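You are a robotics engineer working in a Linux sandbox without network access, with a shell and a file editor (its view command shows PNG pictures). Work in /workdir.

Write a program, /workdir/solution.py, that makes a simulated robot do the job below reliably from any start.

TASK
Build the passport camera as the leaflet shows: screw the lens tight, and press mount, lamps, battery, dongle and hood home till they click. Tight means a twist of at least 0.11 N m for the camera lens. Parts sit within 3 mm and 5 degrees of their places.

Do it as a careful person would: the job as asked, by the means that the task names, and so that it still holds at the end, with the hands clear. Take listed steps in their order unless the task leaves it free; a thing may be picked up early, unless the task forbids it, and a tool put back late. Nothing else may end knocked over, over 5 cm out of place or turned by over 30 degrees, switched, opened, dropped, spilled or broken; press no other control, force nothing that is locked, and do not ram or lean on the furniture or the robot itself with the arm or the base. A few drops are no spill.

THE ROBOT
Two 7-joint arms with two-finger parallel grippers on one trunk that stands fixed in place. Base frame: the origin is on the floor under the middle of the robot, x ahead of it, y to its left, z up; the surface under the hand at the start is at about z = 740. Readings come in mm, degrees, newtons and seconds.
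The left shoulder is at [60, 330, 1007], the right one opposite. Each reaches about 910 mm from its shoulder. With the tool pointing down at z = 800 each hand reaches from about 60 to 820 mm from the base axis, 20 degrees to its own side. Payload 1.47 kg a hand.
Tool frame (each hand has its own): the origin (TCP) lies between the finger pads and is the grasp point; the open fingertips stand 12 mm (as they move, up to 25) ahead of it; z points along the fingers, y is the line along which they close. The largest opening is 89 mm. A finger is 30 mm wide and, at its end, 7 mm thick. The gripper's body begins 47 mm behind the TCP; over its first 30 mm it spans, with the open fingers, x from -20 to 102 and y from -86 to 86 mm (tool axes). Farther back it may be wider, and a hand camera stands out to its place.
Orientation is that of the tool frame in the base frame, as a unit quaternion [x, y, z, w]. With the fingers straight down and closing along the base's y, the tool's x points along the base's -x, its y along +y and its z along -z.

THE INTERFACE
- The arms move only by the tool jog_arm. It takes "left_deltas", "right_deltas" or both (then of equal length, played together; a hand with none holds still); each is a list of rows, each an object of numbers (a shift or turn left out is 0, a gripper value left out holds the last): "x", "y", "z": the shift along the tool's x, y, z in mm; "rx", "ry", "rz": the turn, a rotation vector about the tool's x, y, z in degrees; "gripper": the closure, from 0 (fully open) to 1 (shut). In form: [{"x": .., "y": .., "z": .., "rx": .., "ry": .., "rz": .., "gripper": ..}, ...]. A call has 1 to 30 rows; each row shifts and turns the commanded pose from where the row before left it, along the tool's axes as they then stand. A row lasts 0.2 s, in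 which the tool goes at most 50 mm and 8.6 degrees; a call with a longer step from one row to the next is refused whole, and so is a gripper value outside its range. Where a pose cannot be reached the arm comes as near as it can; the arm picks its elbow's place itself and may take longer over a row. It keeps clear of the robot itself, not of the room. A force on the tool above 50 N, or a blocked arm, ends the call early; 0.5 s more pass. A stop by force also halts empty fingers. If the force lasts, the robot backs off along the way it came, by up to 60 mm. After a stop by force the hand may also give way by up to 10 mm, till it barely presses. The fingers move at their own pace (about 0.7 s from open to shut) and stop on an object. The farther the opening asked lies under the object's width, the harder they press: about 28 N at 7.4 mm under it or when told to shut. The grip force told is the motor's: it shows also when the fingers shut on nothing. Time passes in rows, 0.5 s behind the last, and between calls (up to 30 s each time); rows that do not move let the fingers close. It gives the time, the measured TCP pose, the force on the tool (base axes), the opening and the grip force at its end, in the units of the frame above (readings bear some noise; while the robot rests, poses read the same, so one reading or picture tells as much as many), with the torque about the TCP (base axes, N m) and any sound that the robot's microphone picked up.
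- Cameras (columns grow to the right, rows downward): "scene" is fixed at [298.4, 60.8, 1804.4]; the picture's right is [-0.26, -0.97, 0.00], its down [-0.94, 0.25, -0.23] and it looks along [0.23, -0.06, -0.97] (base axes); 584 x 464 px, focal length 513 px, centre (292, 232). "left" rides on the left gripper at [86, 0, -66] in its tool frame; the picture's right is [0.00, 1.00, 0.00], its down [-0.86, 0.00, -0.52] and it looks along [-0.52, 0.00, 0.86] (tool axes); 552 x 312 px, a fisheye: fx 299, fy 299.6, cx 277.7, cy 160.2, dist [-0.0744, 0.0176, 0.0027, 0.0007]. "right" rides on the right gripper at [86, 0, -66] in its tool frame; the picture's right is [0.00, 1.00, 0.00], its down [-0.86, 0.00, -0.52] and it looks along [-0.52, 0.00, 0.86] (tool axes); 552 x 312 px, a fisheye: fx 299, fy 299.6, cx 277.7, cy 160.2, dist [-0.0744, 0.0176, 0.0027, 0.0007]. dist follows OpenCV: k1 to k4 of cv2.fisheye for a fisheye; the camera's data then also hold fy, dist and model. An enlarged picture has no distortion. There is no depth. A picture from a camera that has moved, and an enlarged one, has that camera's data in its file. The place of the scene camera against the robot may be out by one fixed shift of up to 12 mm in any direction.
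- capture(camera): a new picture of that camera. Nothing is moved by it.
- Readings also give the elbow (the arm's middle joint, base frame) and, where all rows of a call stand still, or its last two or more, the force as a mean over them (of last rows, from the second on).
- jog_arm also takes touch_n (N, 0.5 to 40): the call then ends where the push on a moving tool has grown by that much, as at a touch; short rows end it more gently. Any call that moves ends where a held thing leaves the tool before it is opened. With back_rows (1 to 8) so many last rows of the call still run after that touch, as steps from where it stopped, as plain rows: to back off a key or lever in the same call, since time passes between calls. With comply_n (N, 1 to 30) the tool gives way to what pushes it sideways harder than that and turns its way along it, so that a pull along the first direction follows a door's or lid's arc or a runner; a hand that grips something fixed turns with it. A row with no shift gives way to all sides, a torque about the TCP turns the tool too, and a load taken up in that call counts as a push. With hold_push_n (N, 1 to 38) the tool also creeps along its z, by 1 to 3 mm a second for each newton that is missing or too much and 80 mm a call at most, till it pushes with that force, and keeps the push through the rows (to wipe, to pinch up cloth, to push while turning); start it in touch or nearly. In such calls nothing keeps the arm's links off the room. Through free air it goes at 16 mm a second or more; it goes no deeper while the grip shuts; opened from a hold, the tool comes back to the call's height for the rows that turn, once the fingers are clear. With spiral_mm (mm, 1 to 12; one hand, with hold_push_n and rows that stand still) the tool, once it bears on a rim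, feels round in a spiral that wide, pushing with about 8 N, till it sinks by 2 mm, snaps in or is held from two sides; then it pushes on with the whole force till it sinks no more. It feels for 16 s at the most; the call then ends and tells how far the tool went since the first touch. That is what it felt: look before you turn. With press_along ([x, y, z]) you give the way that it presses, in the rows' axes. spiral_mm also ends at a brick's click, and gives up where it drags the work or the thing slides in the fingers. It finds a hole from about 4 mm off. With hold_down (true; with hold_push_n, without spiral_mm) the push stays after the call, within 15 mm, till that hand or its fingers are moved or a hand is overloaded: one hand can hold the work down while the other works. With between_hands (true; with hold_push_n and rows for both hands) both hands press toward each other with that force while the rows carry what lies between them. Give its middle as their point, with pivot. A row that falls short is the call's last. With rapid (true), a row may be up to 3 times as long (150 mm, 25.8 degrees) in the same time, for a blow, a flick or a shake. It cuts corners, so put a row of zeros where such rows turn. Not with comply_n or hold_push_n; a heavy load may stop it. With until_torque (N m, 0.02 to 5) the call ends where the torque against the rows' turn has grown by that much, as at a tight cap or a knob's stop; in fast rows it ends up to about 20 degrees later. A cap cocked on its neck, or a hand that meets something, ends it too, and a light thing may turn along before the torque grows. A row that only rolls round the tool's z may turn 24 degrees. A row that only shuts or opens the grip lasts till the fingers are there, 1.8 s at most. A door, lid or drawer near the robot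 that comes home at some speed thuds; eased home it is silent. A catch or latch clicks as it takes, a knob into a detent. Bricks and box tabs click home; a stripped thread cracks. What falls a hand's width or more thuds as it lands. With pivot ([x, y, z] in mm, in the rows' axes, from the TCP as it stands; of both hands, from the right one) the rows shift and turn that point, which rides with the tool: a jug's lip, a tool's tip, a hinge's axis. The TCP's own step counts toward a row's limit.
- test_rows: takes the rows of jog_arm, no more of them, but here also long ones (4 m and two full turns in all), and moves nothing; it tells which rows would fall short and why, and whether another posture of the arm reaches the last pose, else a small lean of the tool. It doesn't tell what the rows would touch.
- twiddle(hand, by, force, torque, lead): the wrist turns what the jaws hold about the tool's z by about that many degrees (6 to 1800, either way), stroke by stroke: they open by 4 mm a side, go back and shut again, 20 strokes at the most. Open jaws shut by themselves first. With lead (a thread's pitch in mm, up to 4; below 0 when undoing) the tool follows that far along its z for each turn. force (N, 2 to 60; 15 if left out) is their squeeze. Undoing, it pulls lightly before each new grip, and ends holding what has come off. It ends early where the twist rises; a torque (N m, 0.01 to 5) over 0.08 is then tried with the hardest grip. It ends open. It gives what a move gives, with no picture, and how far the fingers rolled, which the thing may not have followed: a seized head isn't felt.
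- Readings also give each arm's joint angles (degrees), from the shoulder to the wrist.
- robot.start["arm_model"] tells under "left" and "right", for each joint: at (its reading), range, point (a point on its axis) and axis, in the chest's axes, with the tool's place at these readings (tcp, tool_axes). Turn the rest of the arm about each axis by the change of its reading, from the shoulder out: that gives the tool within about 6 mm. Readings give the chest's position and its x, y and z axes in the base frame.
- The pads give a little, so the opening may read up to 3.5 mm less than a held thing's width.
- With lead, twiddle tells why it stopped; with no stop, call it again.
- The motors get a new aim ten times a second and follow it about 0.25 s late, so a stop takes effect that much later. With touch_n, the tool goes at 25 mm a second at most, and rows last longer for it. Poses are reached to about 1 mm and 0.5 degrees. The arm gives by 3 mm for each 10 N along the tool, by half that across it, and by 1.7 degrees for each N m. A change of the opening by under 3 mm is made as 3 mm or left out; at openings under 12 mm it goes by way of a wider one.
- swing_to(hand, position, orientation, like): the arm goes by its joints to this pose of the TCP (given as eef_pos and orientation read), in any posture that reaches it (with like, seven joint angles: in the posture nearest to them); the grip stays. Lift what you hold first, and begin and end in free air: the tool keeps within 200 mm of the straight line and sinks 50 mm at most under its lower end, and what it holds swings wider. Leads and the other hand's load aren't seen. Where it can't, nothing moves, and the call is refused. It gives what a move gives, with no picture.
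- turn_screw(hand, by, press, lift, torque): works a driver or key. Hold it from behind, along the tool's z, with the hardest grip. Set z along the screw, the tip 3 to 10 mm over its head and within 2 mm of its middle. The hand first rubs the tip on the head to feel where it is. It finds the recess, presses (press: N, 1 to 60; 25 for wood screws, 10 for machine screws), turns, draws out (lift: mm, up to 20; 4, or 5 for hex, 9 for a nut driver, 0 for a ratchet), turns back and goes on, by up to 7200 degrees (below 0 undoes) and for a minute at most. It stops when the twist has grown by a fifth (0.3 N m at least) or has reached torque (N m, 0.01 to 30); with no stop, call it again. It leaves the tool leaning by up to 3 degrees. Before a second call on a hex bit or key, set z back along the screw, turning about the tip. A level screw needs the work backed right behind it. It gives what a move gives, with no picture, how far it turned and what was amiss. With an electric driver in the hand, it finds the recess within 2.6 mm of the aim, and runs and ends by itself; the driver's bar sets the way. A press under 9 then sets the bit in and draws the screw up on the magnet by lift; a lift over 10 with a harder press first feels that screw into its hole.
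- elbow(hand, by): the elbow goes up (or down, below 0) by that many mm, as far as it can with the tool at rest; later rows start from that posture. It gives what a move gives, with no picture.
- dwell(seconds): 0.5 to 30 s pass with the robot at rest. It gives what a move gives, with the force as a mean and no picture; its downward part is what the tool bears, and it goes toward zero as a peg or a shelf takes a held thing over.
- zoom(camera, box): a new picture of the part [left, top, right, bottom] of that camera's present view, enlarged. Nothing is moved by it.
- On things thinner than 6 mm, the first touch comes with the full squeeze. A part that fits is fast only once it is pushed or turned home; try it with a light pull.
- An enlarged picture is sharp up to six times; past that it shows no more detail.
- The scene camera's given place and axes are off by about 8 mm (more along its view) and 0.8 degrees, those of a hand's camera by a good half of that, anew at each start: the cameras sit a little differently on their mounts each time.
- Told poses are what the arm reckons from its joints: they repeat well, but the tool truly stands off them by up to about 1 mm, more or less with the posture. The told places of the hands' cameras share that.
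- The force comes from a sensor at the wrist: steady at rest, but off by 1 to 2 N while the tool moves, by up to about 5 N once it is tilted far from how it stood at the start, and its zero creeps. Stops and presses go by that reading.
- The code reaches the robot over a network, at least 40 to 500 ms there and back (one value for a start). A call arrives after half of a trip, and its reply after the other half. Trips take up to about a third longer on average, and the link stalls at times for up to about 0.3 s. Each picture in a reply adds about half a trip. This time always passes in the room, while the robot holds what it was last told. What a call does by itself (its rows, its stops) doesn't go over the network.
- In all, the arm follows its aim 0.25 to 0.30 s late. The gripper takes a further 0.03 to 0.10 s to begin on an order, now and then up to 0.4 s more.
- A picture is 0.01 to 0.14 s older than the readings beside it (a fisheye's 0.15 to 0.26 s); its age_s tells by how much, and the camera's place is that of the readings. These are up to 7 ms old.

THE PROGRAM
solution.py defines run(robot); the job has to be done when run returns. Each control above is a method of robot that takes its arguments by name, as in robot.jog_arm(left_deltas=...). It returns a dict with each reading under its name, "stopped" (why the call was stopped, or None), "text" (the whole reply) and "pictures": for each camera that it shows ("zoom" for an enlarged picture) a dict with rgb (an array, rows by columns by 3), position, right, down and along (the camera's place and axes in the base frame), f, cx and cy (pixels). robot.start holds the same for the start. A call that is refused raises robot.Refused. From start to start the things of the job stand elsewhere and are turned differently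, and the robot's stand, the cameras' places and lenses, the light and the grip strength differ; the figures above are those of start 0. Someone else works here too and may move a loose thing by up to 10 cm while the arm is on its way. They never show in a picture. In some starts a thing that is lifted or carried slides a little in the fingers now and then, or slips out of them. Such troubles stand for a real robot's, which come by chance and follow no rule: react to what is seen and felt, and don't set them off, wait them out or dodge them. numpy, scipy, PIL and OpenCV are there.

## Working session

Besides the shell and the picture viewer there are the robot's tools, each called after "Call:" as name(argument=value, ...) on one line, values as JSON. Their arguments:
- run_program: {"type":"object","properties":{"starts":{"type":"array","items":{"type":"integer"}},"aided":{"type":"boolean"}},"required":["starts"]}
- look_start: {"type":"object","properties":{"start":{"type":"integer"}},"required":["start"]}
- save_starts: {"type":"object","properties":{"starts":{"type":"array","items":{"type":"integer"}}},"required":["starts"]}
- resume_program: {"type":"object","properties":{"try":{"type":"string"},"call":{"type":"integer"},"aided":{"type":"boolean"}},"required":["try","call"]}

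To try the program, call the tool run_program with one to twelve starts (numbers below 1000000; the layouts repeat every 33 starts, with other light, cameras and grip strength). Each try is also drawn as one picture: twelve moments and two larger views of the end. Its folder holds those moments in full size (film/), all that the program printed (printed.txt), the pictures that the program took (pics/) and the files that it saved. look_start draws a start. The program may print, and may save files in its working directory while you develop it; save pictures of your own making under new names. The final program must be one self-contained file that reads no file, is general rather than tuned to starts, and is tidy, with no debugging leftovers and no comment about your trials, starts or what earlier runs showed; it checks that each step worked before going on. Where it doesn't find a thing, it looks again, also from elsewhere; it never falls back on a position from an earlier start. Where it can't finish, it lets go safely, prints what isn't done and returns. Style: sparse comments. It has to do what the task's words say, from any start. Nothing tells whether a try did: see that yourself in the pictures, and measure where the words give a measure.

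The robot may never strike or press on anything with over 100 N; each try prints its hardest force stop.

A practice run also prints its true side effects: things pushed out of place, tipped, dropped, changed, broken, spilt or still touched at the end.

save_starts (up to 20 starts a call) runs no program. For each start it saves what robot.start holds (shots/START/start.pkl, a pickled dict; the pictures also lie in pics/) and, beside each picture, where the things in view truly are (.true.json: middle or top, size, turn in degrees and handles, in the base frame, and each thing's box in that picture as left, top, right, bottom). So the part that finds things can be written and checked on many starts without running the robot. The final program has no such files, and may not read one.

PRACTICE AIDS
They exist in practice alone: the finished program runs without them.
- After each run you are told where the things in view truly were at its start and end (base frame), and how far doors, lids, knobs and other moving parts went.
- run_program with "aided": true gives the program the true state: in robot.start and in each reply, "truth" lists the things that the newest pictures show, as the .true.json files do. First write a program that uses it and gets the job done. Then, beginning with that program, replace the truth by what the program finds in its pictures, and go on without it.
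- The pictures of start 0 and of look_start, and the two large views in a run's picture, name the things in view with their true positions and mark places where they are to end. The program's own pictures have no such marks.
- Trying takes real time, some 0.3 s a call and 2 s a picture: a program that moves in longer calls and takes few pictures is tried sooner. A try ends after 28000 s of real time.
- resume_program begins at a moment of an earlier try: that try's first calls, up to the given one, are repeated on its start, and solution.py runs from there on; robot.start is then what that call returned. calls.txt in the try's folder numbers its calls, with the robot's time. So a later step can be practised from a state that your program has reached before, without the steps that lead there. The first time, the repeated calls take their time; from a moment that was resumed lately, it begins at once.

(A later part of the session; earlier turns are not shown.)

```bash
cd /workdir && cat src/p1* src/p2* src/p3*
```

```text
"""Builds the passport camera: finds each part with the hand cameras, plans a grip that
reaches both the part and its seat, aims by sight and presses or screws the part home."""
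import re
from collections import Counter, namedtuple
from contextlib import suppress
from copy import copy
from functools import lru_cache
from itertools import product

import cv2
import numpy as np
from scipy.spatial.transform import Rotation

TABLE = 740.0
UP = np.array([0.0, 0.0, 1.0])
FLAT = 1 - UP
HANDS = ("left", "right")
SIDE = {"left": 1, "right": -1}
OPEN = 88.8


class Setback(Exception):
    """A step did not work; the part has to be found and taken anew."""


class Shortfall(Setback):
    """A hand did not get where it was sent."""


def rot(x=0.0, y=0.0, z=0.0):
    return Rotation.from_rotvec([x, y, z], degrees=True).as_matrix()


def rotvec(R):
    return Rotation.from_matrix(R).as_rotvec(degrees=True)


def norm(v):
    return np.linalg.norm(v, axis=-1)


def wrap(angle):
    return (angle + 180) % 360 - 180


def bearing(v):
    return np.degrees(np.arctan2(v[1], v[0]))


class Pose(namedtuple("Pose", "p R")):
    def __matmul__(self, other):
        return Pose(self.p + self.R @ other.p, self.R @ other.R)

    def __call__(self, points):
        return np.asarray(points, float) @ self.R.T + self.p

    def inv(self):
        return Pose(-self.R.T @ self.p, self.R.T)

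    def moved(self, shift):
        return Pose(self.p + shift, self.R)

    def turned(self, R):
        return Pose(self.p, R @ self.R)


def at(x, y, z, yaw=0.0):
    return Pose(np.array([x, y, z], float), rot(z=yaw))


def pointing(yaw, pitch=0.0):
    """Tool axes: fingers down, camera toward yaw, fingers swung toward the camera by pitch."""
    (cy, cp), (sy, sp) = np.cos(np.radians([yaw, pitch])), np.sin(np.radians([yaw, pitch]))
    return np.array([[cy * cp, sy, cy * sp], [sy * cp, -cy, sy * sp], [sp, 0, -cp]])


def yaw_pitch(R):
    return bearing(R[:, 1]) + 90, np.degrees(np.arctan2(R[2, 0], -R[2, 2]))


def tip(width):
    """How far the fingertips stand ahead of the TCP."""
    return np.sqrt(56 ** 2 - (width / 2 - 8.5) ** 2) - 30.8


# ---------------------------------------------------------------- shapes

# Red, green, blue and spread of hue of each colour, once the table is balanced to TABLE_GREEN.
TABLE_GREEN = (158, 184, 155)
COLOURS = {
    "table": [(170, 194, 168, 1.2), (157, 183, 154, 1.0), (153, 183, 151, 1.2)],
    "white": [(275, 304, 284, 1.8), (240, 253, 244, 1.4), (215, 227, 201, 1.8)],
    "grey": [(98, 105, 104, 1.3), (67, 78, 72, 1.4)],
    "black": [(38, 45, 38, 2.5), (39, 41, 36, 5.2)],
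    "green": [(86, 132, 82, 5.7), (58, 118, 68, 4.2)],
    "blue": [(85, 112, 137, 4.0), (61, 92, 137, 3.7)],
    "navy": [(54, 61, 87, 5.8)],
    "teal": [(102, 173, 151, 10.3)],
    "yellow": [(197, 213, 158, 2.9), (182, 168, 60, 4.4), (149, 154, 76, 5.3)],
    "orange": [(159, 114, 73, 3.8), (161, 95, 50, 5.8)],
    "red": [(162, 58, 46, 8.7), (119, 70, 65, 7.5)],
    "purple": [(123, 99, 159, 3.2), (108, 97, 127, 4.1), (91, 67, 126, 4.9)],
}
# The colours that a face may show, and the shade that its edges are sought by.
LOOKS = {
    "table": (("table",), (150, 175, 147)),
    "white": (("white",), (225, 228, 215)),
    "grey": (("grey",), (95, 100, 100)),
    "black": (("black", "navy"), (30, 32, 29)),
    "green": (("green",), (58, 120, 68)),
    "blue": (("blue", "navy"), (62, 94, 145)),
    "glass": (("navy", "blue"), (42, 50, 85)),
    "teal": (("teal", "white"), (78, 168, 148)),
    "yellow": (("yellow",), (175, 160, 55)),
    "label": (("yellow", "white"), (215, 200, 80)),
    "orange": (("orange", "red"), (185, 95, 42)),
    "red": (("red",), (175, 48, 38)),
    "purple": (("purple",), (105, 68, 140)),
    "steel": (("white", "grey", "black"), None),
    "chrome": ((), None),
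    "hole": ((), (20, 35, 35)),
    "wall": ((), (100, 105, 105)),
    "mirror": ((), (100, 115, 100)),
    "finger": ((), (30, 32, 29)),
    "paper": ((), (100, 115, 100)),
}
MAY_SHOW = {"wall": ("white", "grey", "black"), "mirror": ("white", "grey", "black", "red"), "chrome": ()}


def ring(r, z, x=0.0, y=0.0, n=40):
    a = np.linspace(0, 2 * np.pi, n, endpoint=False)
    return np.c_[x + r * np.cos(a), y + r * np.sin(a), np.full(n, z)]


def slab(hx, hy, z, x=0.0, y=0.0, r=0.0):
    a = np.radians(np.repeat([0, 90, 180, 270], 4) + np.tile([0, 30, 60, 90], 4))
    sx, sy = np.repeat([1, -1, -1, 1], 4), np.repeat([1, 1, -1, -1], 4)
    return np.c_[x + sx * (hx - r) + r * np.cos(a), y + sy * (hy - r) + r * np.sin(a), np.full(16, z)]


def solid(look, *outlines):
    return look, np.vstack(outlines)


def drum(look, r, z0, z1, x=0.0, y=0.0):
    return solid(look, ring(r, z0, x, y), ring(r, z1, x, y))


def block(look, hx, hy, z0, z1, x=0.0, y=0.0, r=0.0):
    steps = [(r * (1 - np.sin(a)), r * (1 - np.cos(a))) for a in np.radians([0, 30, 60, 90] if r else [0])]
    return solid(look, *[slab(hx - i, hy - i, z, x, y, r - i) for i, d in steps for z in (z0 + d, z1 - d)])


def pin_holes(z):
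    return [solid("hole", ring(3.1, z, 19 * s, 19 * s)) for s in (1, -1)]


def lamp(colour):
    body = [ring(r, z) for r, z in ((9.5, 6.1), (9.5, 16), (7.5, 18.5), (3.9, 20), (0.5, 20.5))]
    return [solid("chrome", ring(8.5, 0)), drum("mirror", 9.45, 0.9, 6.1), solid(colour, *body)]


def socket(colour, x, y):
    return [drum("wall" if colour == "white" else "mirror", 13.55, 26, 32, x, y),
            solid(colour, ring(13.55, 32, x, y)), solid("wall", ring(9.7, 32, x, y))]


def recess(x, y, outer, inner, z):
    return [block("wall", *outer, 26, z, x, y), solid("white", slab(*outer, z, x, y)),
            solid("wall", slab(*inner, z, x, y))]


RAILS = 10.0
CENTRE = (-30.0, 0.0)
BAY = (88.0, 30.0)
PORT = (88.0, -45.0)
SOCKETS = [(CENTRE[0] + 60 * np.cos(k * np.pi / 4), 60 * np.sin(k * np.pi / 4)) for k in range(8)]

# Convex pieces, listed from the bottom up in each thing's own frame.
SHAPES = {
    "housing": [block("grey", 115, 77.5, 0, 26, r=2), solid("mirror", slab(15.5, 5, 26, PORT[0], PORT[1] - 17))]
    + [piece for k, xy in enumerate(SOCKETS) for piece in socket("white" if k % 4 else "red", *xy)]
    + recess(*BAY, (20.6, 29.6), (17.6, 26.6), 33) + [solid("grey", slab(12.5, 21.5, 33, *BAY))]
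    + recess(*PORT, (11.45, 7.7), (6.35, 2.6), 35)
    + [drum("mirror", 2.2, 26, 41, CENTRE[0] + s, s) for s in (19, -19)],
    "board": [block("green", 26, 26, 0, 4), *pin_holes(4), drum("green", 8, 4, 11.5),
              solid("white", ring(8, 11.5)), solid("purple", slab(5, 4, 11.5))],
    "mount": [block("blue", 26, 26, 0, 8), *pin_holes(8), drum("blue", 16, 8, 14),
              solid("white", ring(16, 14)), solid("wall", ring(12.45, 14))],
    "filter": [drum("yellow", 12, 0, 10), solid("teal", ring(9.3, 10))],
    "pod": lamp("white"),
    "emitter": lamp("red"),
    "dongle": [block("steel", 6, 2.25, 0, 9.5), block("purple", 9.3, 5.95, 9.5, 44, r=2.8)],
    "battery": [block("black", 17, 26, 0, 21.8, r=3), solid("label", slab(13.6, 18.1, 21.8))],
    "lens": [drum("black", 21, 0, 14), drum("mirror", 21.4, 14, 24), drum("black", 21, 24, 36),
             drum("black", 17.5, 36, 44), solid("glass", ring(14.4, 44))],
    "hood": [drum("orange", 21.8, 0, 10), solid("orange", ring(21.8, 9), ring(25.95, 12.6), ring(25.95, 24)),
             solid("mirror", ring(23.3, 24))],
}


POINTS = {kind: np.vstack([points for _, points in shape]) for kind, shape in SHAPES.items()}

# colour: what it is found by        widths: across its x and y (one if round)
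# middle: height of the grip point   lows: heights of the fingertips over its underside
# rim, catch, drop: how far above home it meets its seat, comes to rest in it, may be let go
# press: opening of the fingertips that press it, and height of the face that they press
# base: what it is aimed at          lean: largest tilt of the tool at the seat
# rests: turns by which it may lie
Part = namedtuple("Part", "colour widths middle lows rim catch drop press base lean rests")
UPRIGHT, LYING, FLIPPED, SIDEWAYS, ON_BEVEL = (0, 0), (90, 0), (180, 0), (0, 90), (142, 0)
PARTS = {
    "board": Part("green", (52, 52), 2, (-2, 1), 15, 2, 4, (22, 4), "housing", 25, [UPRIGHT]),
    "mount": Part("blue", (52, 52), 4, (1.8,), 11, 2, 0, (19, 14), "housing", 25, [UPRIGHT]),
    "filter": Part("yellow", (24,), 5, (3.2,), 6, 2.8, 4.5, (0, 10), "mount", 15, [UPRIGHT, LYING]),
    "pod": Part("white", (18.9,), 10, (8, 10), 6, 2, 0, (0, 20.5), "housing", 40, [UPRIGHT, LYING, ON_BEVEL]),
    "emitter": Part("red", (18.9,), 10, (8, 10), 6, 2, 0, (0, 20.5), "housing", 40, [UPRIGHT, LYING, ON_BEVEL]),
    "battery": Part("black", (34, 52), 11, (9.5,), 7, 4.2, 0, (0, 21.8), "housing", 32, [UPRIGHT, LYING, SIDEWAYS, FLIPPED]),
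    "dongle": Part("purple", (18.6, 12), 32, (1.5,), 9, 4.5, 0, (0, 44), "housing", 58, [LYING, SIDEWAYS, UPRIGHT]),
    "lens": Part("black", (42,), 22, (16,), 5.5, 3, 4.3, (29, 44), "mount", 0, [UPRIGHT, LYING, FLIPPED]),
    "hood": Part("orange", (51.6,), 18, (10,), 8, 2, 0, (40, 24), "lens", 25, [UPRIGHT, FLIPPED, LYING]),
}
CLICKING = ("mount", "pod", "emitter", "battery", "dongle", "hood")
# The leaflet's steps, with each part's place on the housing.
STEPS = [
    [("board", (*CENTRE, 26))],
    [("mount", (*CENTRE, 30))],
    [("filter", (*CENTRE, 38))],
    [("pod" if k % 4 else "emitter", (*xy, 26)) for k, xy in enumerate(SOCKETS)],
    [("battery", (*BAY, 26))],
    [("dongle", (*PORT, 26))],
    [("lens", (*CENTRE, 38.6))],
    [("hood", (*CENTRE, 75))],
]


def finger_shape(width):
    t = tip(width)
    return [piece for s in (1, -1) for piece in (
        block("finger", 16.5, 4.5, t - 48, t + 1, y=s * (width / 2 + 4.3)),
        block("finger", 9, 4.5, t - 48, t - 9, y=s * (width / 2 + 11)),
        block("finger", 19, 22, -70, t - 42, y=s * (width / 2 + 22)))]


# ---------------------------------------------------------------- vision

EDGE_STEP = 9


def tone(rgb):
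    rgb = np.asarray(rgb, np.float32) + 12
    logs = np.log(rgb)
    return np.stack([logs[..., 0] - logs[..., 1], logs[..., 2] - logs[..., 1], np.log(rgb.mean(-1))], -1)


def classify(rgb):
    """For each colour, how likely each pixel is of it."""
    seen = tone(rgb)
    odds = {}
    for name, shades in COLOURS.items():
        widths = [np.float32([s[3], 1.5 * s[3], 30]) / 100 for s in shades]
        odds[name] = sum((1 + (((seen - tone(s[:3])) / w) ** 2).sum(-1) / 9) ** -6 / w[0] ** 2
                         for s, w in zip(shades, widths))
    total = sum(odds.values())
    return {name: o / total for name, o in odds.items()}


def white_balance(views):
    grid = np.mgrid[350:720:8, -520:520:8, TABLE:TABLE + 1].reshape(3, -1).T
    seen = []
    for view in views:
        u = view.project(grid)
        column, row = np.rint(u[view.inside(u, 30)]).astype(int).T
        seen.append(view.rgb[row, column][view.paint(view.front, tuple(view.size))[row, column] == 0])
    return np.array(TABLE_GREEN) / np.median(np.vstack(seen), 0)


class View:
    """A picture, with the corrected pose of its camera and what the hand hides in it."""

    def __init__(self, shot, offset=None, gain=1.0):
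        self.shot = shot
        axes = Rotation.from_matrix(np.array([shot["right"], shot["down"], shot["along"]]).T).as_matrix()
        self.told = Pose(np.array(shot["position"], float), axes)
        self.camera = self.told if offset is None else self.told @ offset
        self.size = np.array(shot["rgb"].shape[1::-1])
        self.tool = None
        self.front = []
        self.balance(gain)

    def balance(self, gain):
        self.gain, self.classes = np.float32(gain), {}
        self.rgb = cv2.GaussianBlur(self.shot["rgb"].astype(np.float32), (0, 0), 0.7) * self.gain

    def project(self, points, camera=None):
        camera, shot = camera or self.camera, self.shot
        d = (points - camera.p) @ camera.R
        if "dist" in shot:
            r = norm(d[..., :2]) + 1e-9
            t = np.arctan2(r, d[..., 2])
            scale = t * (1 + sum(k * t ** (2 * i + 2) for i, k in enumerate(shot["dist"]))) / r
        else:
            scale = 1 / np.maximum(d[..., 2], 5.0)
        focal = [shot["f"], shot.get("fy", shot["f"])]
        return d[..., :2] * scale[..., None] * focal + [shot["cx"] - 0.5, shot["cy"] - 0.5]

    def px_per_mm(self, point):
        return self.shot["f"] / norm(point - self.camera.p)

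    def inside(self, pixels, margin=0):
        return ((pixels >= margin) & (pixels <= self.size - 1 - margin)).all(-1)

    def sample(self, pixels):
        pixels = pixels.astype(np.float32)
        return cv2.remap(self.rgb, pixels[..., 0], pixels[..., 1], cv2.INTER_LINEAR, borderMode=cv2.BORDER_REPLICATE)

    def colours(self, shrink):
        if shrink not in self.classes:
            small = cv2.resize(self.rgb, None, fx=1 / shrink, fy=1 / shrink, interpolation=cv2.INTER_AREA)
            white = np.float32(COLOURS["white"][1][:3])
            self.classes[shrink] = classify(np.minimum(small, white * (255 * self.gain / white).min()))
        return self.classes[shrink]

    def pieces(self, shape, pose):
        """The pieces of a thing in the base frame, in the order in which they cover each other."""
        placed = [(look, pose(points)) for look, points in shape]
        height = pose.inv()(self.camera.p)[2]
        return placed[::-1] if height < shape[0][1][:, 2].max() else placed

    def paint(self, pieces, size, shrink=1, corner=(0, 0)):
        """Each pixel's piece, counted from 1."""
        canvas = np.zeros(size[::-1], np.uint8)
        for number, (_, points) in enumerate(pieces, 1):
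            pixels = np.clip((self.project(points) + 0.5) / shrink - 0.5 - corner, -3000, 3000)
            cv2.fillConvexPoly(canvas, cv2.convexHull(np.rint(pixels * 16).astype(np.int32)), number, shift=4)
        return canvas


def outline(view, shape, pose, behind=(), before=()):
    """Points on the thing's visible edges, their directions and the colour step across them."""
    own = view.pieces(shape, pose)
    pieces = [*behind, *own, *before]
    canvas = view.paint(pieces, tuple(view.size))
    shade = np.array([LOOKS[look][1] or (np.nan,) * 3 for look in ["table"] + [look for look, _ in pieces]], float)
    found = [np.zeros((0, 9))]
    for number, (look, points) in enumerate(own, len(behind) + 1):
        pixels = view.project(points)
        hull = cv2.convexHull(pixels.astype(np.float32), returnPoints=False)[:, 0]
        a, b = hull, np.roll(hull, -1)
        lengths = norm(pixels[b] - pixels[a])
        ends = np.cumsum(lengths)
        if ends[-1] < 12 or look == "mirror":
            continue
        along = np.linspace(0, ends[-1], int(np.clip(ends[-1] / EDGE_STEP, 10, 160)), endpoint=False) + 0.5
        i = np.searchsorted(ends, along)
        share = (1 - (ends[i] - along) / lengths[i])[:, None]
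        spot = points[a[i]] * (1 - share) + points[b[i]] * share
        way = points[b[i]] - points[a[i]]
        way /= norm(way)[:, None]
        u, n = across(view.project, spot, way)
        keep = view.inside(u, 5)
        spot, way, u, n = spot[keep], way[keep], u[keep], n[keep]
        inner, outer = (canvas[tuple(np.rint(u + s * n).astype(int).T[::-1])] for s in (-2, 2))
        step = shade[inner] - shade[outer]
        keep = (inner == number) & (outer < number) & (norm(step) > 35)
        found.append(np.c_[pose.inv()(spot), way @ pose.R, step][keep])
    found = np.vstack(found)
    return found[:, :3], found[:, 3:6], found[:, 6:] / norm(found[:, 6:])[:, None]


def across(project, points, ways):
    u = project(points)
    t = project(points + 0.1 * ways) - u
    return u, np.c_[t[:, 1], -t[:, 0]] / (norm(t)[:, None] + 1e-12)


def seek_edges(view, u, n, steps, reach):
    """How far out along n the strongest edge of the wanted colour step lies, and whether there is one."""
    s = np.arange(-reach - 1.5, reach + 1.6, 0.5)
    line = u[:, None] + n[:, None] * s[:, None]
    side = n[:, None, ::-1] * [1, -1]
    profile = sum(view.sample(line + k * side) for k in (-1.5, 0, 1.5)) / 3
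    slope = np.einsum("ijk,ik->ij", profile[:, :-2] - profile[:, 2:], steps)
    i, rows = slope[:, 1:-1].argmax(1) + 1, np.arange(len(u))
    a, b, c = (slope[rows, i + k] for k in (-1, 0, 1))
    offset = s[i + 1] + 0.5 * np.clip(0.5 * (a - c) / (a - 2 * b + c - 1e-6), -1, 1)
    return offset, (b > 4) & (b >= a) & (b >= c) & view.inside(u + n * offset[:, None], 2)


def fit_edges(edges, project, spread, reaches):
    """Finds the parameters (zero at the start, likely within spread) that lay a model on the edges seen.

    edges(x) lists (view, points, ways, steps); project(x, view, points) gives pixels.
    Returns the parameters and the share of the model's edge points that then lie on an edge."""
    spread = np.maximum(spread, 1e-4)
    x, share = np.zeros(len(spread)), 0.0
    for reach in reaches:
        slopes, misses, count = [], [], 0
        for view, points, ways, steps in edges(x):
            if len(points):
                u, n = across(lambda p: project(x, view, p), points, ways)
                offset, ok = seek_edges(view, u, n, steps, reach)
                moved = [((project(x + d, view, points) - u) * n).sum(1) / 0.01 for d in np.eye(len(x)) * 0.01]
                slopes.append(np.transpose(moved)[ok])
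                misses.append(offset[ok])
                count += len(points)
        if count < 12:
            return x, 0.0
        J, miss, d = np.vstack(slopes), np.concatenate(misses), np.zeros(len(x))
        for scale in np.geomspace(reach, max(0.5, reach / 6), 12):
            w = 1 / (1 + ((J @ d - miss) / scale) ** 2) ** 2 / (3 * scale) ** 2
            d = np.linalg.solve(J.T @ (J * w[:, None]) + np.diag(spread ** -2.0), J.T @ (w * miss) - x / spread ** 2)
        x, share = x + d, (np.abs(J @ d - miss) < 1.5).sum() / count
    return x, share


def narrowing(reach):
    return [*np.geomspace(max(reach, 4), 3, 5), 2.5]


def fit_pose(view, kind, pose, spread, reach, axes=np.eye(3), behind=(), before=(), more_views=()):
    """Refines a thing's pose by shifts along and turns about the given axes; reach is in mm."""
    def place(x):
        return pose.moved(axes @ x[:3]).turned(rot(*axes @ x[3:]))

    scenes = [(view, before)] + [(other, other.front) for other in more_views]
    x, share = fit_edges(lambda x: [(v, *outline(v, SHAPES[kind], place(x), behind, cover)) for v, cover in scenes],
                         lambda x, v, points: v.project(place(x)(points)),
                         np.array(spread, float), narrowing(reach * view.px_per_mm(pose.p)))
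    return place(x), share


def refit(view, kind, pose, spread, **scene):
    """Fits a thing that should lie at this pose, searching wider if it doesn't show there."""
    best = fit_pose(view, kind, pose, spread, 4, **scene)
    for reach in (8, 13):
        if best[1] < 0.7:
            wider = fit_pose(view, kind, pose, np.multiply(spread, reach / 4), reach, **scene)
            best = wider if wider[1] > best[1] + 0.17 else best
    return best


def finger_edges(width):
    t, half = tip(width), 0.5075 * width
    lines = [((15.3, 2.6, -0.9), (15.3, 6, -0.9)), ((15.3, 7.1, -1), (15.3, 7.1, -11)),
             ((-12, 0, 0.3), (11, 0, 0.3)), ((-15.7, 0, -25), (-15.7, 0, -4)),
             ((7.1, 14.2, -11), (7.1, 14.2, -29))]
    points, ways = [], []
    for s in (1, -1):
        for line in lines:
            a, b = (np.array(line) + [0, half, t]) * [1, s, 1]
            points.append(np.linspace(a, b, 12))
            ways.append(np.tile(s * (b - a) / norm(b - a), (12, 1)))
    return np.vstack(points), np.vstack(ways), np.full((120, 3), -0.577)


def calibrate(views, widths):
    """The camera's true pose in its told frame, from where the fingers show."""
    def offset(x):
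        return Pose(x[:3], rot(*x[3:]))

    x, share = fit_edges(lambda x: [(v, *finger_edges(w)) for v, w in zip(views, widths)],
                         lambda x, v, points: v.project(v.tool(points), v.told @ offset(x)),
                         np.array([4, 4, 4, 0.4, 0.4, 0.4]), [80, 60, 45, 30, 20, 12, 8, 5, 3, 3])
    return offset(x), share


def telling(pieces, colours):
    """For the table and each of the known pieces: whether these colours would stand out on it."""
    shows = [LOOKS[look][0] or MAY_SHOW.get(look, colours) for look, _ in pieces]
    return np.array([True] + [not set(own) & set(colours) for own in shows])


def match(view, kind, poses, radius, known=()):
    """Slides each pose's picture over the view, up to radius mm; gives the best pose and its score."""
    shape, start = SHAPES[kind], poses[0].p
    girth = np.ptp(POINTS[kind], axis=0).max()
    shrink = int(np.clip(view.px_per_mm(start) * girth / 45, 1, 8))
    colours, scale = view.colours(shrink), view.px_per_mm(start) / shrink
    size = colours["table"].shape[::-1]
    known = [*known, *view.front]
    scene = view.paint(known, size, shrink)
    slide, rim = int(radius * scale) + 1, max(2, int(0.15 * girth * scale))
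    main = PARTS[kind].colour if kind in PARTS else "grey"
    pad = slide + int(2 * girth * scale) + rim
    maps = {look: np.pad((sum(colours[c] for c in LOOKS[look][0]) - 0.5) * telling(known, LOOKS[look][0])[scene], pad)
            for look in {look for look, _ in shape} if LOOKS[look][0]}
    best = (-np.inf, 0.0, poses[0])
    for pose in poses:
        pieces = view.pieces(shape, pose)
        pixels = view.project(pose(POINTS[kind])) / shrink
        low, high = pixels.min(0).astype(int) - rim, pixels.max(0).astype(int) + rim + 1
        x0, y0 = low - slide + pad
        x1, y1 = high + slide + pad
        if min(x0, y0) < 0 or x1 > size[0] + 2 * pad or y1 > size[1] + 2 * pad:
            continue
        canvas = view.paint(pieces, tuple(high - low), shrink, low)
        looks = np.array([""] + [look for look, _ in pieces])[canvas]
        around = (cv2.dilate(canvas, cv2.getStructuringElement(cv2.MORPH_ELLIPSE, (2 * rim + 1,) * 2)) > 0) & (canvas == 0)
        total = -cv2.matchTemplate(np.maximum(maps[main][y0:y1, x0:x1], 0), np.float32(around), cv2.TM_CCORR)
        for look, chance in maps.items():
            total += cv2.matchTemplate(chance[y0:y1, x0:x1], np.float32(looks == look), cv2.TM_CCORR)
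        _, top, _, where = cv2.minMaxLoc(total)
        if top > best[0]:
            middle = pose(POINTS[kind].mean(0))
            goal = view.project(middle) + (np.array(where) - slide) * shrink
            best = (top, 2 * top / max(np.isin(looks, [*maps, "chrome"]).sum(), 1), pose.moved(slide_to(view, middle, goal) - middle))
    return best[2], best[1]


def slide_to(view, point, pixel):
    """The point at the same height that shows at this pixel."""
    for _ in range(6):
        u = view.project(point + np.array([[0, 0, 0], [1, 0, 0], [0, 1, 0]]))
        step = np.linalg.lstsq((u[1:] - u[0]).T, pixel - u[0], rcond=None)[0]
        point = point + np.append(np.clip(step, -150, 150), 0)
    return point


def by_pin_holes(view, kind, pose):
    """The square plate's pose, turned by a quarter if its holes lie on the other diagonal."""
    top = SHAPES[kind][0][1][:, 2].max()

    def contrast(plate):
        hole, face = (np.array([view.sample(view.project(plate(ring(r, top, s, s)))[None])[0] for s in (19, -19)])
                      for r in (2, 5))
        return norm(hole - np.median(face, 1, keepdims=True)).mean()

    return max((pose, pose @ at(0, 0, 0, 90)), key=contrast)
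```

```bash
cd /workdir && cat src/p4* src/p5* src/p6*
```

```text
# ---------------------------------------------------------------- the table and what is on it

class Thing:
    def __init__(self, kind, pose, score=1.0):
        self.kind, self.pose, self.score = kind, pose, score

    @property
    def middle(self):
        return self.pose([0, 0, PARTS[self.kind].middle])

    @property
    def bottom(self):
        return self.pose(POINTS[self.kind])[:, 2].min()

    @property
    def leaning(self):
        """Whether it rests on none of its faces."""
        up = self.pose.R[2]
        if is_round(self.kind):
            return all(abs(np.degrees(np.arccos(np.clip(up[2], -1, 1))) - tilt) > 4.5 for tilt, _ in PARTS[self.kind].rests)
        return np.abs(up).max() < np.cos(np.radians(4.5))

    @property
    def plain(self):
        """Whether it was seen so clearly that no second look is needed."""
        return self.score > 1.1 and not (toppled(self.kind, self.pose.R) or self.leaning)

    def pieces(self):
        return [(look, self.pose(points)) for look, points in SHAPES[self.kind]]

    def alike(self, things, distance):
        return [t for t in things if t.kind == self.kind and norm((t.middle - self.middle) * FLAT) < distance]


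def is_round(kind):
    return len(PARTS[kind].widths) == 1


def toppled(kind, R):
    """By how many quarter turns the part with these axes is off the way that it usually rests."""
    return round(abs(R[2, 2] - rot(*PARTS[kind].rests[0])[2, 2]))


def distinct(things, count=8):
    """The best scored of the things, one of each pose."""
    kept = []
    for thing in sorted(things, key=lambda t: -t.score):
        axis = 2 * is_round(thing.kind)
        if all(norm(thing.middle - t.middle) + 20 * norm(thing.pose.R[:, axis:] - t.pose.R[:, axis:]).max() > 3 for t in kept):
            kept.append(thing)
    return kept[:count]


def standing(kind, R, point, level):
    """The pose in which the part, turned by R, has its grip point over this point and rests at this level."""
    x, y, _ = point - R[:, 2] * PARTS[kind].middle
    return Pose(np.array([x, y, level - (POINTS[kind] @ R[2]).min()]), R)


def resting(kind, rest, point, level, step):
    R = rot(*rest)
    upright = abs(R[2, 2]) > 0.9
    span = 360 if not upright else step if is_round(kind) else 180
    return [standing(kind, rot(z=yaw) @ R, point, level) for yaw in range(0, span, step)]


def footprints(pieces):
    """Upright rounded boxes round the pieces: x, y, cos, sin, half sizes, radius, top."""
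    boxes = []
    for _, points in pieces:
        if np.ptp(points[:, 2]) > 0.5:
            flat = np.float32(points[:, :2])
            (x, y), (a, b), turn = cv2.minAreaRect(flat)
            r = min(a, b) / 2 if cv2.contourArea(cv2.convexHull(flat)) < 0.82 * a * b else 0
            boxes.append([x, y, np.cos(np.radians(turn)), np.sin(np.radians(turn)),
                          a / 2 - r, b / 2 - r, r, points[:, 2].max()])
    return np.reshape(boxes, (-1, 8))


def gaps(points, boxes):
    """Distance from each point to each box."""
    x, y, c, s, hx, hy, r, top = boxes.T
    dx, dy = points[:, :1] - x, points[:, 1:2] - y
    u, v = np.abs(dx * c + dy * s) - hx, np.abs(dy * c - dx * s) - hy
    flat = np.hypot(np.maximum(u, 0), np.maximum(v, 0)) + np.minimum(np.maximum(u, v), 0) - r
    up = points[:, 2:3] - top
    return np.hypot(np.maximum(flat, 0), np.maximum(up, 0)) + np.minimum(np.maximum(flat, up), 0)


def plan_grid(height):
    x, y = np.meshgrid(1039 - 2.0 * np.arange(400), 619 - 2.0 * np.arange(620), indexing="ij")
    return np.stack([x, y, np.full_like(x, height)], -1)


def shown(view, points, known=()):
    """Where the points lie in the picture, and which of them show there."""
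    u = view.project(points)
    column, row = np.moveaxis(np.clip(np.rint(u), 0, view.size - 1).astype(int), -1, 0)
    hidden = cv2.dilate(view.paint([*view.front, *known], tuple(view.size)), np.ones((5, 5)))
    return u, (row, column), view.inside(u, 2) & (hidden[row, column] == 0)


def plan_view(views, height):
    """The views merged into one from straight above, true at this height."""
    grid = plan_grid(height)
    rgb, best = np.tile(np.float32(TABLE_GREEN), (*grid.shape[:2], 1)), np.full(grid.shape[:2], np.inf)
    for view in views:
        u, _, seen = shown(view, grid)
        distance = norm(grid - view.camera.p)
        take = seen & (distance < best)
        rgb[take], best[take] = view.sample(u)[take], distance[take]
    return View(dict(rgb=rgb / 2, position=[640, 0, height + 1e5], right=[0, -1, 0], down=[-1, 0, 0],
                     along=[0, 0, -1], f=5e4, cx=310, cy=200), gain=2)


class World:
    def __init__(self):
        self.housing = None
        self.leaflet = []
        self.seated = []
        self.loose = []
        self.letdowns = []
        self.clutter = np.zeros((0, 8))

    def assembly(self, housing=None):
        housing = housing or self.housing
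        return [Thing("housing", housing)] + [Thing(kind, housing @ at(*place)) for kind, place in self.seated]

    def pieces(self, things):
        return [piece for thing in things for piece in thing.pieces()]

    def scenery(self):
        return self.pieces(self.assembly()) + self.leaflet

    def obstacles(self, without=None):
        things = [t for t in self.assembly() + self.loose if t is not without]
        return np.vstack([footprints(self.pieces(things) + self.leaflet), self.clutter])

    def steps_left(self):
        steps = [[item for item in step if item not in self.seated] for step in STEPS]
        return [step for step in steps if step]

    def next_seats(self, kind):
        return [self.housing @ at(*place) for step in self.steps_left()[:1] for other, place in step if other == kind]

    def level(self, point):
        x, y, _ = self.housing.inv()(point)
        return TABLE + 26 if abs(x) < 115 and abs(y) < 77.5 else TABLE

    def levels(self, thing):
        """The heights at which the thing may rest about where it was seen."""
        boxes = footprints(self.pieces(self.assembly()))
        under = gaps(thing.middle[None] * FLAT, boxes)[0] < 0.4 * min(PARTS[thing.kind].widths)
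        rails = [TABLE + RAILS] * (thing.kind == "board")
        seats = [round(seat.p[2]) for seat in self.next_seats(thing.kind) if norm((seat.p - thing.middle) * FLAT) < 15]
        return sorted({*map(self.level, thing.middle + ring(25, 0, n=8)), *np.rint(boxes[under, 7]), *rails, *seats})

    def refined(self, views, kind, pose, free):
        """The pose fitted to the pictures, flat on its face unless it is free to lean; and the share of edges found."""
        scene = dict(behind=self.pieces(self.assembly()), before=views[0].front, more_views=views[1:])
        turning = 0 if is_round(kind) and abs(pose.R[2, 2]) > 0.99 else 6
        spread = np.array([3, 3, 4, 12, 12, turning] if free else [2, 2, 0.3, 0, 0, turning])
        pose, _ = fit_pose(views[0], kind, pose, spread, 5 if free else 2.5, **scene)
        pose = by_pin_holes(views[0], kind, pose) if kind in ("board", "mount") else pose
        return fit_pose(views[0], kind, pose, 0.6 * spread, 1.5, **scene)

    def rated(self, view, former, poses, slide, free=False):
        """The best of these poses in the picture, scored by its colours, its edges and the way that it lay before."""
        kind = former.kind
        pose, colours = match(view, kind, poses, slide, self.scenery())
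        pose, share = self.refined([view], kind, pose, free)
        girth = cv2.arcLength(cv2.convexHull(np.float32(view.project(pose(POINTS[kind])))), True)
        coverage = min(len(outline(view, SHAPES[kind], pose, before=view.front)[0]) * EDGE_STEP / (0.7 * girth), 1)
        thing = Thing(kind, pose)
        odds = 0.04 * (pose.R[:, 2] @ former.pose.R[:, 2] - 1) - 0.08 * bool(toppled(kind, pose.R)) - 0.12 * thing.leaning
        thing.score = share * coverage + colours / 2 + odds
        return thing

    def guesses(self, view, thing):
        """The ways in which the thing may lie, by one picture from close by; the best first."""
        kind, found = thing.kind, []
        for rest in PARTS[kind].rests:
            if not any(guess.plain for guess in found):
                for level in self.levels(thing):
                    poses = resting(kind, rest, thing.middle, level, 6)
                    found += [self.rated(view, thing, poses[i:i + 4], 22) for i in range(0, len(poses), 4)]
        if kind == "dongle":
            best = distinct(found)[0].pose
            found += [self.rated(view, thing, [pose], 2) for pose in (thing.pose, best @ Pose(53.5 * UP, rot(x=180)))]
        found = distinct(found)
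        props = gaps(found[0].pose(POINTS[kind][::4]) * FLAT, self.obstacles(thing))
        if not found[0].plain and props.min() < 22:
            tilts = [rot(*axis) for angle in (15, 35) for axis in ring(angle, 0, n=8)]
            seeds = [[t.pose] for t in found] + [[standing(kind, R @ t.pose.R, t.middle, t.bottom) for R in tilts] for t in found]
            found += [guess for guess in (self.rated(view, thing, poses, 22, True) for poses in seeds) if guess.leaning]
        return distinct(found)

    def settle(self, thing, views, guesses):
        """Gives the thing the guessed pose that agrees best with all the pictures."""
        poses = [self.refined(views, thing.kind, guess.pose, guess.leaning)[0] for guess in guesses]
        scores = [np.mean([self.rated(view, thing, [pose], 3).score for view in views]) for pose in poses]
        if max(scores) < 0.47:
            raise Setback(f"the {thing.kind} is not where it was")
        thing.pose = poses[np.argmax(scores)]
        spots = self.clutter[:, :3] * FLAT
        self.clutter = self.clutter[gaps(spots, footprints(thing.pieces())).min(1) > 9]

    def find_housing(self, views):
        poses = [at(600, 0, TABLE, yaw) for yaw in range(0, 360, 4)]
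        guesses = [match(plan_view(views, TABLE + 28), "housing", poses, 300)[0], self.housing]
        fits = [fit_pose(view, "housing", pose, [4, 4, 0, 0, 0, 2], 6, before=self.pieces(self.assembly(pose)[1:]) + view.front)
                for pose in guesses if pose for view in views if shown(view, pose(ring(70, 26)))[2].mean() > 0.6]
        pose, share = max(fits, key=lambda fit: fit[1], default=(None, 0))
        if share < 0.55:
            raise Setback("the housing is not in sight")
        self.housing = pose

    def find_seat(self, view, place, base, cover=()):
        """Finds the housing anew from close by; gives the pose of a place on it, in line with the base part."""
        cover = [*view.front, *cover]
        housing, share = refit(view, "housing", self.housing, [3, 3, 0.7, 0, 0, 1], before=self.pieces(self.assembly()[1:]) + cover)
        if share < 0.35:
            raise Setback("the housing is not where it was")
        self.housing = housing.moved((TABLE - housing.p[2]) * UP)
        seat, assembly = housing @ at(*place), self.assembly(housing)
        for rank, thing in enumerate(assembly[1:], 1):
            if thing.kind == base:
                pose, share = fit_pose(view, base, thing.pose, [1, 1, 2 if base == "lens" else 0.2, 0, 0, 0.5], 1.5,
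                                       behind=self.pieces(assembly[:rank]), before=self.pieces(assembly[rank + 1:]) + cover)
                if share > 0.4:
                    seat = seat.moved((pose.p - thing.pose.p) * FLAT)
        return seat

    def find_leaflet(self, views):
        """Its foot is the long straight border with paper behind it and none before it."""
        plan = plan_view(views, TABLE)
        housing = plan.paint(Thing("housing", self.housing).pieces(), tuple(plan.size))
        housing = cv2.dilate(housing, np.ones((5, 5))) > 0
        paper = np.float32(plan.colours(1)["white"] * ~housing)
        bare = np.float32(np.maximum(plan.colours(1)["table"], housing))
        grid = np.moveaxis(np.mgrid[-180:130:2, -560:560:4, 0:1][..., 0], 0, -1)
        best = (0.3, None)
        for yaw in np.arange(-30, 30.1, 1.0):
            frame = at(800, 0, TABLE, yaw)
            u = np.float32(plan.project(frame(grid)))
            behind, before = (cv2.blur(cv2.remap(m, u, None, cv2.INTER_LINEAR), (1, 5)) for m in (paper, bare))
            _, score, _, (j, i) = cv2.minMaxLoc(cv2.blur(behind[6:] * before[:-6], (85, 1)))
            if score > best[0]:
                best = (score, (frame, grid[i + 3, 0, 0], j, 1 - before[min(i + 8, len(grid) - 1)]))
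        if best[1] is None:
            if self.leaflet:
                return
            raise Setback("the leaflet is not in sight")
        frame, foot, j, covered = best[1]
        right, left = (grid[0, j + s * np.cumsum(covered[j::s][:75] - 0.6).argmax(), 1] for s in (-1, 1))
        half = max(left - right, 380) / 2 + 8
        frame = frame @ at(foot, (left + right) / 2, 0)
        self.leaflet = [solid("paper", frame(slab(95 - z / 4, half, z - 20, 95 + z / 4 - 10)),
                              frame(slab(95 - z / 4, half, z, 95 + z / 4 - 10))) for z in range(20, 300, 20)]

    def sightings(self, view, kind):
        """Blobs of the part's colour in one view that its shape fits."""
        part, known = PARTS[kind], self.scenery()
        colours = LOOKS[part.colour][0] + {"filter": ("teal",), "battery": ("yellow",)}.get(kind, ())
        free = telling(known + view.front, colours)[view.paint(known + view.front, tuple(view.size))]
        free = cv2.erode(np.uint8(free), np.ones((3, 3)))
        blur = 0.3 * min(part.widths) * view.shot["f"] / (view.camera.p[2] - TABLE)
        evidence = np.float32(sum(view.colours(1)[c] for c in colours) * free)
        _, patches, extents, _ = cv2.connectedComponentsWithStats(np.uint8(evidence > 0.5))
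        blobs = cv2.GaussianBlur(evidence, (0, 0), blur)
        peaks = (blobs == cv2.dilate(blobs, np.ones((2 * int(2 * blur) + 1,) * 2))) & (blobs > 0.25)
        for row, column in np.argwhere(peaks):
            pixel = np.array([column, row])
            point = slide_to(view, np.append(view.camera.p[:2], TABLE + 10), pixel)
            level = self.level(point) + RAILS * (kind == "board")
            point = slide_to(view, point + UP * (level - TABLE), pixel)
            if 280 < point[0] < 990 and abs(point[1]) < 620 and view.inside(pixel, 2 * blur):
                pose, score = max((match(view, kind, resting(kind, rest, point, level, 30), 14, known)
                                   for rest in part.rests[:None if self.seated else 1]),
                                  key=lambda m: m[1] - 0.25 * bool(toppled(kind, m[0].R)))
                patch = patches[row, column]
                sprawling = patch and extents[patch, 2:4].max() > 2.2 * max(part.widths) * view.px_per_mm(point) * (1 + (kind == "dongle"))
                aside = norm((point - view.camera.p)[:2]) / 2000
                yield Thing(kind, pose, score - 0.5 * sprawling - aside)

    def doubt(self, thing):
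        """What speaks against a sighting: pods look like any glint, and some places have let the hand down."""
< truncated lines 290-524 >
...ost = strain(plan.arm, tool, plan.width + 14, boxes, 30)
        if cost < np.inf:
            yield plan._replace(cost=plan.cost + cost + abs(twist(plan.arm, tool) - twist(plan.arm, plan.grip)) / 200, goal=goal)


def plan_relay(arms, takers, thing, seat, world):
    """The best way to set the thing down where it can be taken anew for its seat, or None."""
    starts = sorted(reachable_grips(takers, thing, world), key=lambda plan: plan.cost)
    kinds = {}
    for plan in starts:
        kinds.setdefault((plan.arm.hand, round(yaw_pitch(plan.grip.R)[1])), plan)
    others, best = copy(world), None
    others.loose = [t for t in world.loose if t is not thing]
    for spot in free_spots(world, thing, np.array([520, (thing.middle[1] + 2 * seat.p[1]) / 3, TABLE])):
        boxes, outcomes = near(world.obstacles(thing), spot), {}
        for plan in kinds.values():
            for _, R in carried(centred(plan.grip, thing)):
                for option in [] if toppled(thing.kind, R) else settings_down(plan, thing, spot, boxes, R):
                    axes = option.goal.R[:, 2] if is_round(thing.kind) else option.goal.R[:, ::2].ravel()
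                    outcomes.setdefault(tuple(np.rint(axes * 1.4).astype(int)), []).append(option)
        for option in map(cheapest, outcomes.values()):
            onward = plan_seating(arms, Thing(thing.kind, option.goal), seat, others)
            if onward and option.cost + onward.cost < (best.cost if best else np.inf):
                best = option._replace(cost=option.cost + onward.cost)
    return best


def plan_rescue(plans, thing, world):
    """The best of these grips by which to set the thing down in the open, as near to upright as may be; or None."""
    spots = [(spot, near(world.obstacles(thing), spot)) for spot in free_spots(world, thing, thing.middle - [120, 0, 0], 4)]
    options = []
    for plan in plans:
        for _, R in carried(centred(plan.grip, thing), 32):
            rest = squared(thing.kind, R, UP)
            options.append((plan._replace(cost=plan.cost + 20 * toppled(thing.kind, rest) + norm(rotvec(rest @ R.T)) / 12), R))
    best = None
    for plan, R in sorted(options, key=lambda option: option[0].cost):
        if best and plan.cost + 1 > best.cost:
            break
        found = [option._replace(cost=option.cost + rank / 2) for rank, (spot, boxes) in enumerate(spots)
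                 for option in settings_down(plan, thing, spot, boxes, R)]
        best = cheapest(found + [best] * bool(best))
    return best


def plan_touch(arms, point, width, world, without=None):
    """The best arm and pose to bring the fingertips to this point; spread ones slide off unless they stand upright."""
    boxes = near(world.obstacles(without), point)
    options = [Plan(strain(arm, pose.moved(2 * UP), width, boxes, 25) + arm.reluctance(pose) + abs(pitch) * width / 25,
                    arm, pose, width, width, None)
               for yaw, pitch in product(range(0, 360, 15), PITCHES[:11])
               for pose in [tool_over(point, yaw, pitch, width, 15)] for arm in arms]
    return cheapest(plan for plan in options if plan.cost < np.inf)


def sweep(arm, a, b, step=36.0, turn=7.0):
    """Poses from a to b, eased at both ends, turning the way that the last joint allows."""
    (yaw, pitch), (end_yaw, end_pitch) = yaw_pitch(a.R), yaw_pitch(b.R)
    swing = twist(arm, b) - twist(arm, a) + wrap(bearing(b.p - arm.shoulder) - bearing(a.p - arm.shoulder))
    rest, end_rest = rotvec(pointing(yaw, pitch).T @ a.R), rotvec(pointing(end_yaw, end_pitch).T @ b.R)
    length = max(norm(b.p - a.p) / step, (np.hypot(swing, end_pitch - pitch) + norm(end_rest - rest)) / turn)
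    if length < 0.002:
        return []
    weights = np.r_[0.35, 0.7, np.ones(int(np.ceil(max(length - 2.1, 0)))), 0.7, 0.35] if length > 0.7 else np.ones(1)
    return [Pose(a.p + s * (b.p - a.p), pointing(yaw + s * swing, pitch + s * (end_pitch - pitch))
                 @ rot(*rest + s * (end_rest - rest))) for s in np.cumsum(weights) / weights.sum()]


def route(arm, start, goal, points, boxes):
    """Corners of a way from start to goal: up, across clear of everything, and down."""
    def raised(pose, z):
        while z > pose.p[2] and spare_reach(arm, pose.moved((z - pose.p[2]) * UP)) < 3:
            z -= 5
        return pose.moved(max(z - pose.p[2], 0) * UP)

    def drawn_in(pose, z, pull):
        return Pose(np.array([min(pose.p[0], max(pose.p[0] - pull, 400)), pose.p[1], z]), pose.R)

    boxes = boxes[(boxes[:, 7] > TABLE + 16)]
    least = min(2, spare_reach(arm, start) - 1.5)
    ways = sorted(product(range(0, 260, 12), (0, 50, 110, 200)), key=lambda o: o[0] + 0.45 * o[1])
    for floor, (rise, pull) in product((41, 15), ways):
        below = np.vstack([boxes, [600, 0, 1, 0, 900, 900, 0, TABLE + floor]])
        z = max(start.p[2], goal.p[2]) + rise
        corners = [raised(start, z), drawn_in(start, z, pull), drawn_in(goal, z, pull), raised(goal, z)]
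        if all(spare_reach(arm, pose) > least and room(pose, points, below).min() > 8
               for a, b in zip(corners, corners[1:]) for pose in [a, *sweep(arm, a, b, 14, 7)]):
            return [*corners, goal]
    raise Shortfall("no clear way there")


# ---------------------------------------------------------------- one arm

POSTURE = [5.0, -10.0, 0.0, 120.0, 0.0, 60.0, 5.0]


class Arm:
    def __init__(self, robot, hand, sounds):
        self.robot, self.hand, self.sounds = robot, hand, sounds
        self.shoulder = np.array([60.0, 330.0 * SIDE[hand], 1007.0])
        self.mount = self.offset = self.gain = self.wide = self.held = None
        self.failed = []
        self.call("dwell", seconds=0.5)
        self.aim, self.readings = self.pose, 1

    def call(self, name, **arguments):
        try:
            reply = getattr(self.robot, name)(**arguments)
        except self.robot.Refused as refusal:
            raise Setback(f"{name} was refused: {refusal}") from None
        if f"{self.hand}_eef_pos" in reply:
            self.pose = Pose(np.array(reply[f"{self.hand}_eef_pos"], float),
                             Rotation.from_quat(reply[f"{self.hand}_orientation"]).as_matrix())
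            self.width = reply[f"{self.hand}_width"]
            self.joints = np.array(reply[f"{self.hand}_joint angles"])
            self.force = np.array(reply[f"{self.hand}_ft_force"])
        self.sounds.update(re.findall("snap|click|pop", "".join(re.findall("heard:.*", reply["text"]))))
        if self.held and "held thing left the tool" in (reply["stopped"] or ""):
            self.held, self.aim, self.readings = None, self.pose, 0
            raise Setback("the part slipped out of the fingers")
        return reply

    @property
    def clicks(self):
        """How many parts have clicked home and not popped out again."""
        return self.sounds["snap"] + self.sounds["click"] - self.sounds["pop"]

    @property
    def contorted(self):
        """Whether the shoulder or the wrist has drifted over into its mirrored posture, where joints soon run out."""
        return abs(self.joints[2]) > 75 or abs(self.joints[4]) > 110

    def reluctance(self, pose):
        """A cost for turning the hand far, and for poses like those that failed."""
        again = sum(norm(pose.p - other.p) < 30 and abs(pose.R[:, 1] @ other.R[:, 1]) > 0.95 for other in self.failed)
        return abs(twist(self, pose) - twist(self, self.aim)) / 250 + norm(pose.p - self.aim.p) / 500 + 3 * again

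    def jog(self, rows, **options):
        return self.call("jog_arm", **{f"{self.hand}_deltas": rows}, **options)

    def follow(self, poses, opening=None, **options):
        """Runs through the poses; returns why it stopped early, if it did."""
        rows = []
        for a, b in zip([self.aim, *poses], poses):
            step = a.inv() @ b
            rows.append(dict(zip(("x", "y", "z", "rx", "ry", "rz"), map(float, [*step.p, *rotvec(step.R)]))))
        rows.append({})
        if opening is not None:
            rows[0]["gripper"] = float(1 - opening / OPEN)
        for first in range(0, len(rows), 30):
            stopped = self.jog(rows[first:first + 30], **options)["stopped"]
            if stopped:
                self.aim, self.readings = self.pose, 0
                return stopped
        # The commanded pose is not told: it is reckoned from the rows and from the mean of the readings.
        self.readings += 1
        goal, share = [self.aim, *poses][-1], 1 / min(self.readings, 8)
        if norm(self.pose.p - goal.p) > 2.5:
            share, self.readings = 1, 0
        self.aim = goal.moved(share * (self.pose.p - goal.p)).turned(rot(*share * rotvec(self.pose.R @ goal.R.T)))
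        return None

    def move(self, *corners, opening=None):
        for allowed in (3.5, 3.5, 6):
            poses = [pose for a, b in zip([self.aim, *corners], corners) for pose in sweep(self, a, b)]
            stopped = self.follow(poses, opening)
            goal, corners = corners[-1], corners[-1:]
            miss = norm(self.pose.p - goal.p) + 2 * norm(rotvec(self.pose.R @ goal.R.T))
            if stopped or miss > 25:
                break
            if miss < allowed:
                return
        self.failed.append(goal)
        raise Shortfall(f"the {self.hand} hand did not get there")

    def rise(self, height):
        while height > 10 and spare_reach(self, self.aim.moved(height * UP)) < 2:
            height -= 5
        goal = self.aim.moved(height * UP)
        if "left the tool" in (self.follow(sweep(self, self.aim, goal, 20)) or ""):
            self.follow(sweep(self, self.aim, goal, 20))

    def feel(self, goal, step, force=4.0):
        """Goes toward the goal in short rows; true if something was touched."""
        self.zero = self.force
        count = int(np.ceil(norm(goal.p - self.aim.p) / step)) or 1
        turn = rotvec(goal.R @ self.aim.R.T)
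        poses = [self.aim.moved(s * (goal.p - self.aim.p)).turned(rot(*s * turn)) for s in np.arange(1, count + 1) / count]
        return self.follow(poses, touch_n=force) is not None

    def grip(self, opening):
        self.jog([{"gripper": float(1 - opening / OPEN)}])

    def release(self, gap):
        self.held = None
        self.grip(min(self.width + gap, OPEN))

    def downward(self):
        """The way to press down, leaning toward the shoulder against the arm's give."""
        outward = (self.pose.p - self.shoulder) * FLAT
        return -UP - 0.28 * self.pose.R[2, 2] ** 2 * outward / norm(outward)

    def push(self, force, shifts=np.zeros((5, 3))):
        rows = [dict(zip("xyz", map(float, shift))) for shift in shifts @ self.pose.R]
        self.jog(rows, hold_push_n=force, press_along=(self.downward() @ self.pose.R).tolist())
        self.aim, self.readings = self.pose, 0

    def push_straight(self, force, anchor=None):
        """Presses down and gives way to what bore sideways, but comes back from a drift off the anchor."""
        shifts = np.zeros((5, 3))
        shifts[0] = np.clip((self.force - self.zero) / 4 + (0 if anchor is None else anchor - self.pose.p), -2.5, 2.5) * FLAT
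        self.push(force, shifts)

    def push_home(self, home, clicks, *forces):
        """Presses ever harder till so many clicks are reached or the fingers slip past home, then eases off."""
        anchor = self.pose.p
        for force in forces:
            if self.clicks < clicks and self.pose.p[2] > min(home.p[2], anchor[2] - 1) - 1.5:
                self.push_straight(force, anchor)
        self.push(2)

    def shove(self):
        """Presses a little harder than a held push can."""
        self.feel(self.aim.moved(50 * self.downward()), 2, 40)
        self.push(2)

    def enclosed(self):
        """Whether the held part, eased off what it rests on, is kept from moving sideways."""
        self.rise(1 + 0.85 * np.clip(self.force[2] - self.zero[2], 2, 5))
        places = []
        for shift in (4, -8, 4):
            self.jog([{"y": shift}, {}, {}])
            places.append(self.pose.p)
        return norm(places[0] - places[1]) < 3

    def rub(self, radius):
        """Circles out and back under a light push, so that the held part finds its hole."""
        turn = np.arange(28) * np.pi / 4
        reach = radius * np.interp(turn, [0, 5 * np.pi, 6 * np.pi, turn[-1]], [0.3, 1, 1, 0])
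        path = reach[:, None] * np.c_[np.cos(turn), np.sin(turn), 0 * turn]
        self.push(4, np.diff(path, axis=0, prepend=0, append=np.zeros((2, 3))))

    def twiddle(self, degrees, torque):
        """Screws with a light grip and rolls the wrist back; true if the torque was met at once."""
        reply = self.call("twiddle", hand=self.hand, by=degrees, force=3, torque=torque, lead=1.0)
        self.aim, self.readings = self.pose, 0
        self.grip(60)
        excess = SIDE[self.hand] * (self.joints[6] - np.clip(self.joints[6], -90, 90))
        if excess:
            self.follow([self.aim @ at(0, 0, 0, turn) for turn in np.linspace(0, excess, 13)[1:]])
        return "torque" in (reply["stopped"] or "") and float(re.search(r"rolled: (\S+)", reply["text"])[1]) < 15

    def swing(self, pose):
        self.call("swing_to", hand=self.hand, position=pose.p.tolist(),
                  orientation=Rotation.from_matrix(pose.R).as_quat().tolist(), like=POSTURE)
        self.aim, self.readings = pose, 8

    def look(self, point=None, radius=None):
        """A picture from the hand's camera, enlarged about a point if one is given."""
        if point is None:
            reply = self.call("capture", camera=self.hand)
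        else:
            camera = self.pose @ self.mount @ (self.offset or at(0, 0, 0))
            half = min(self.wide.shot["f"] * radius / norm(point - camera.p), 155)
            middle = np.clip(self.wide.project(point, camera), 0.6 * half, self.wide.size - 0.6 * half)
            box = np.clip([middle - half, middle + half], 0, self.wide.size)
            reply = self.call("zoom", camera=self.hand, box=[int(v) for v in box.ravel()])
        view = View(next(iter(reply["pictures"].values())), self.offset, 1.0 if self.gain is None else self.gain)
        if self.mount is None:
            self.mount, self.wide = self.pose.inv() @ view.told, view
        view.tool = view.told @ self.mount.inv()
        view.front = [(look, view.tool(points)) for look, points in finger_shape(self.width)]
        return view

    def calibrate(self):
        self.call("dwell", seconds=1)
        self.mount = None
        self.look()
        views = [self.look(self.pose([0, 50 * s, 0]), 25) for s in (1, -1)]
        widths = [self.width] * 2
        self.grip(22)
        self.call("dwell", seconds=0.5)
        views.append(self.look(self.pose([0, 0, 8]), 30))
        offset, share = calibrate(views, widths + [self.width])
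        self.grip(OPEN)
        if share < 0.4:
            raise Setback(f"the {self.hand} camera does not show the fingers clearly")
        self.offset = offset
```

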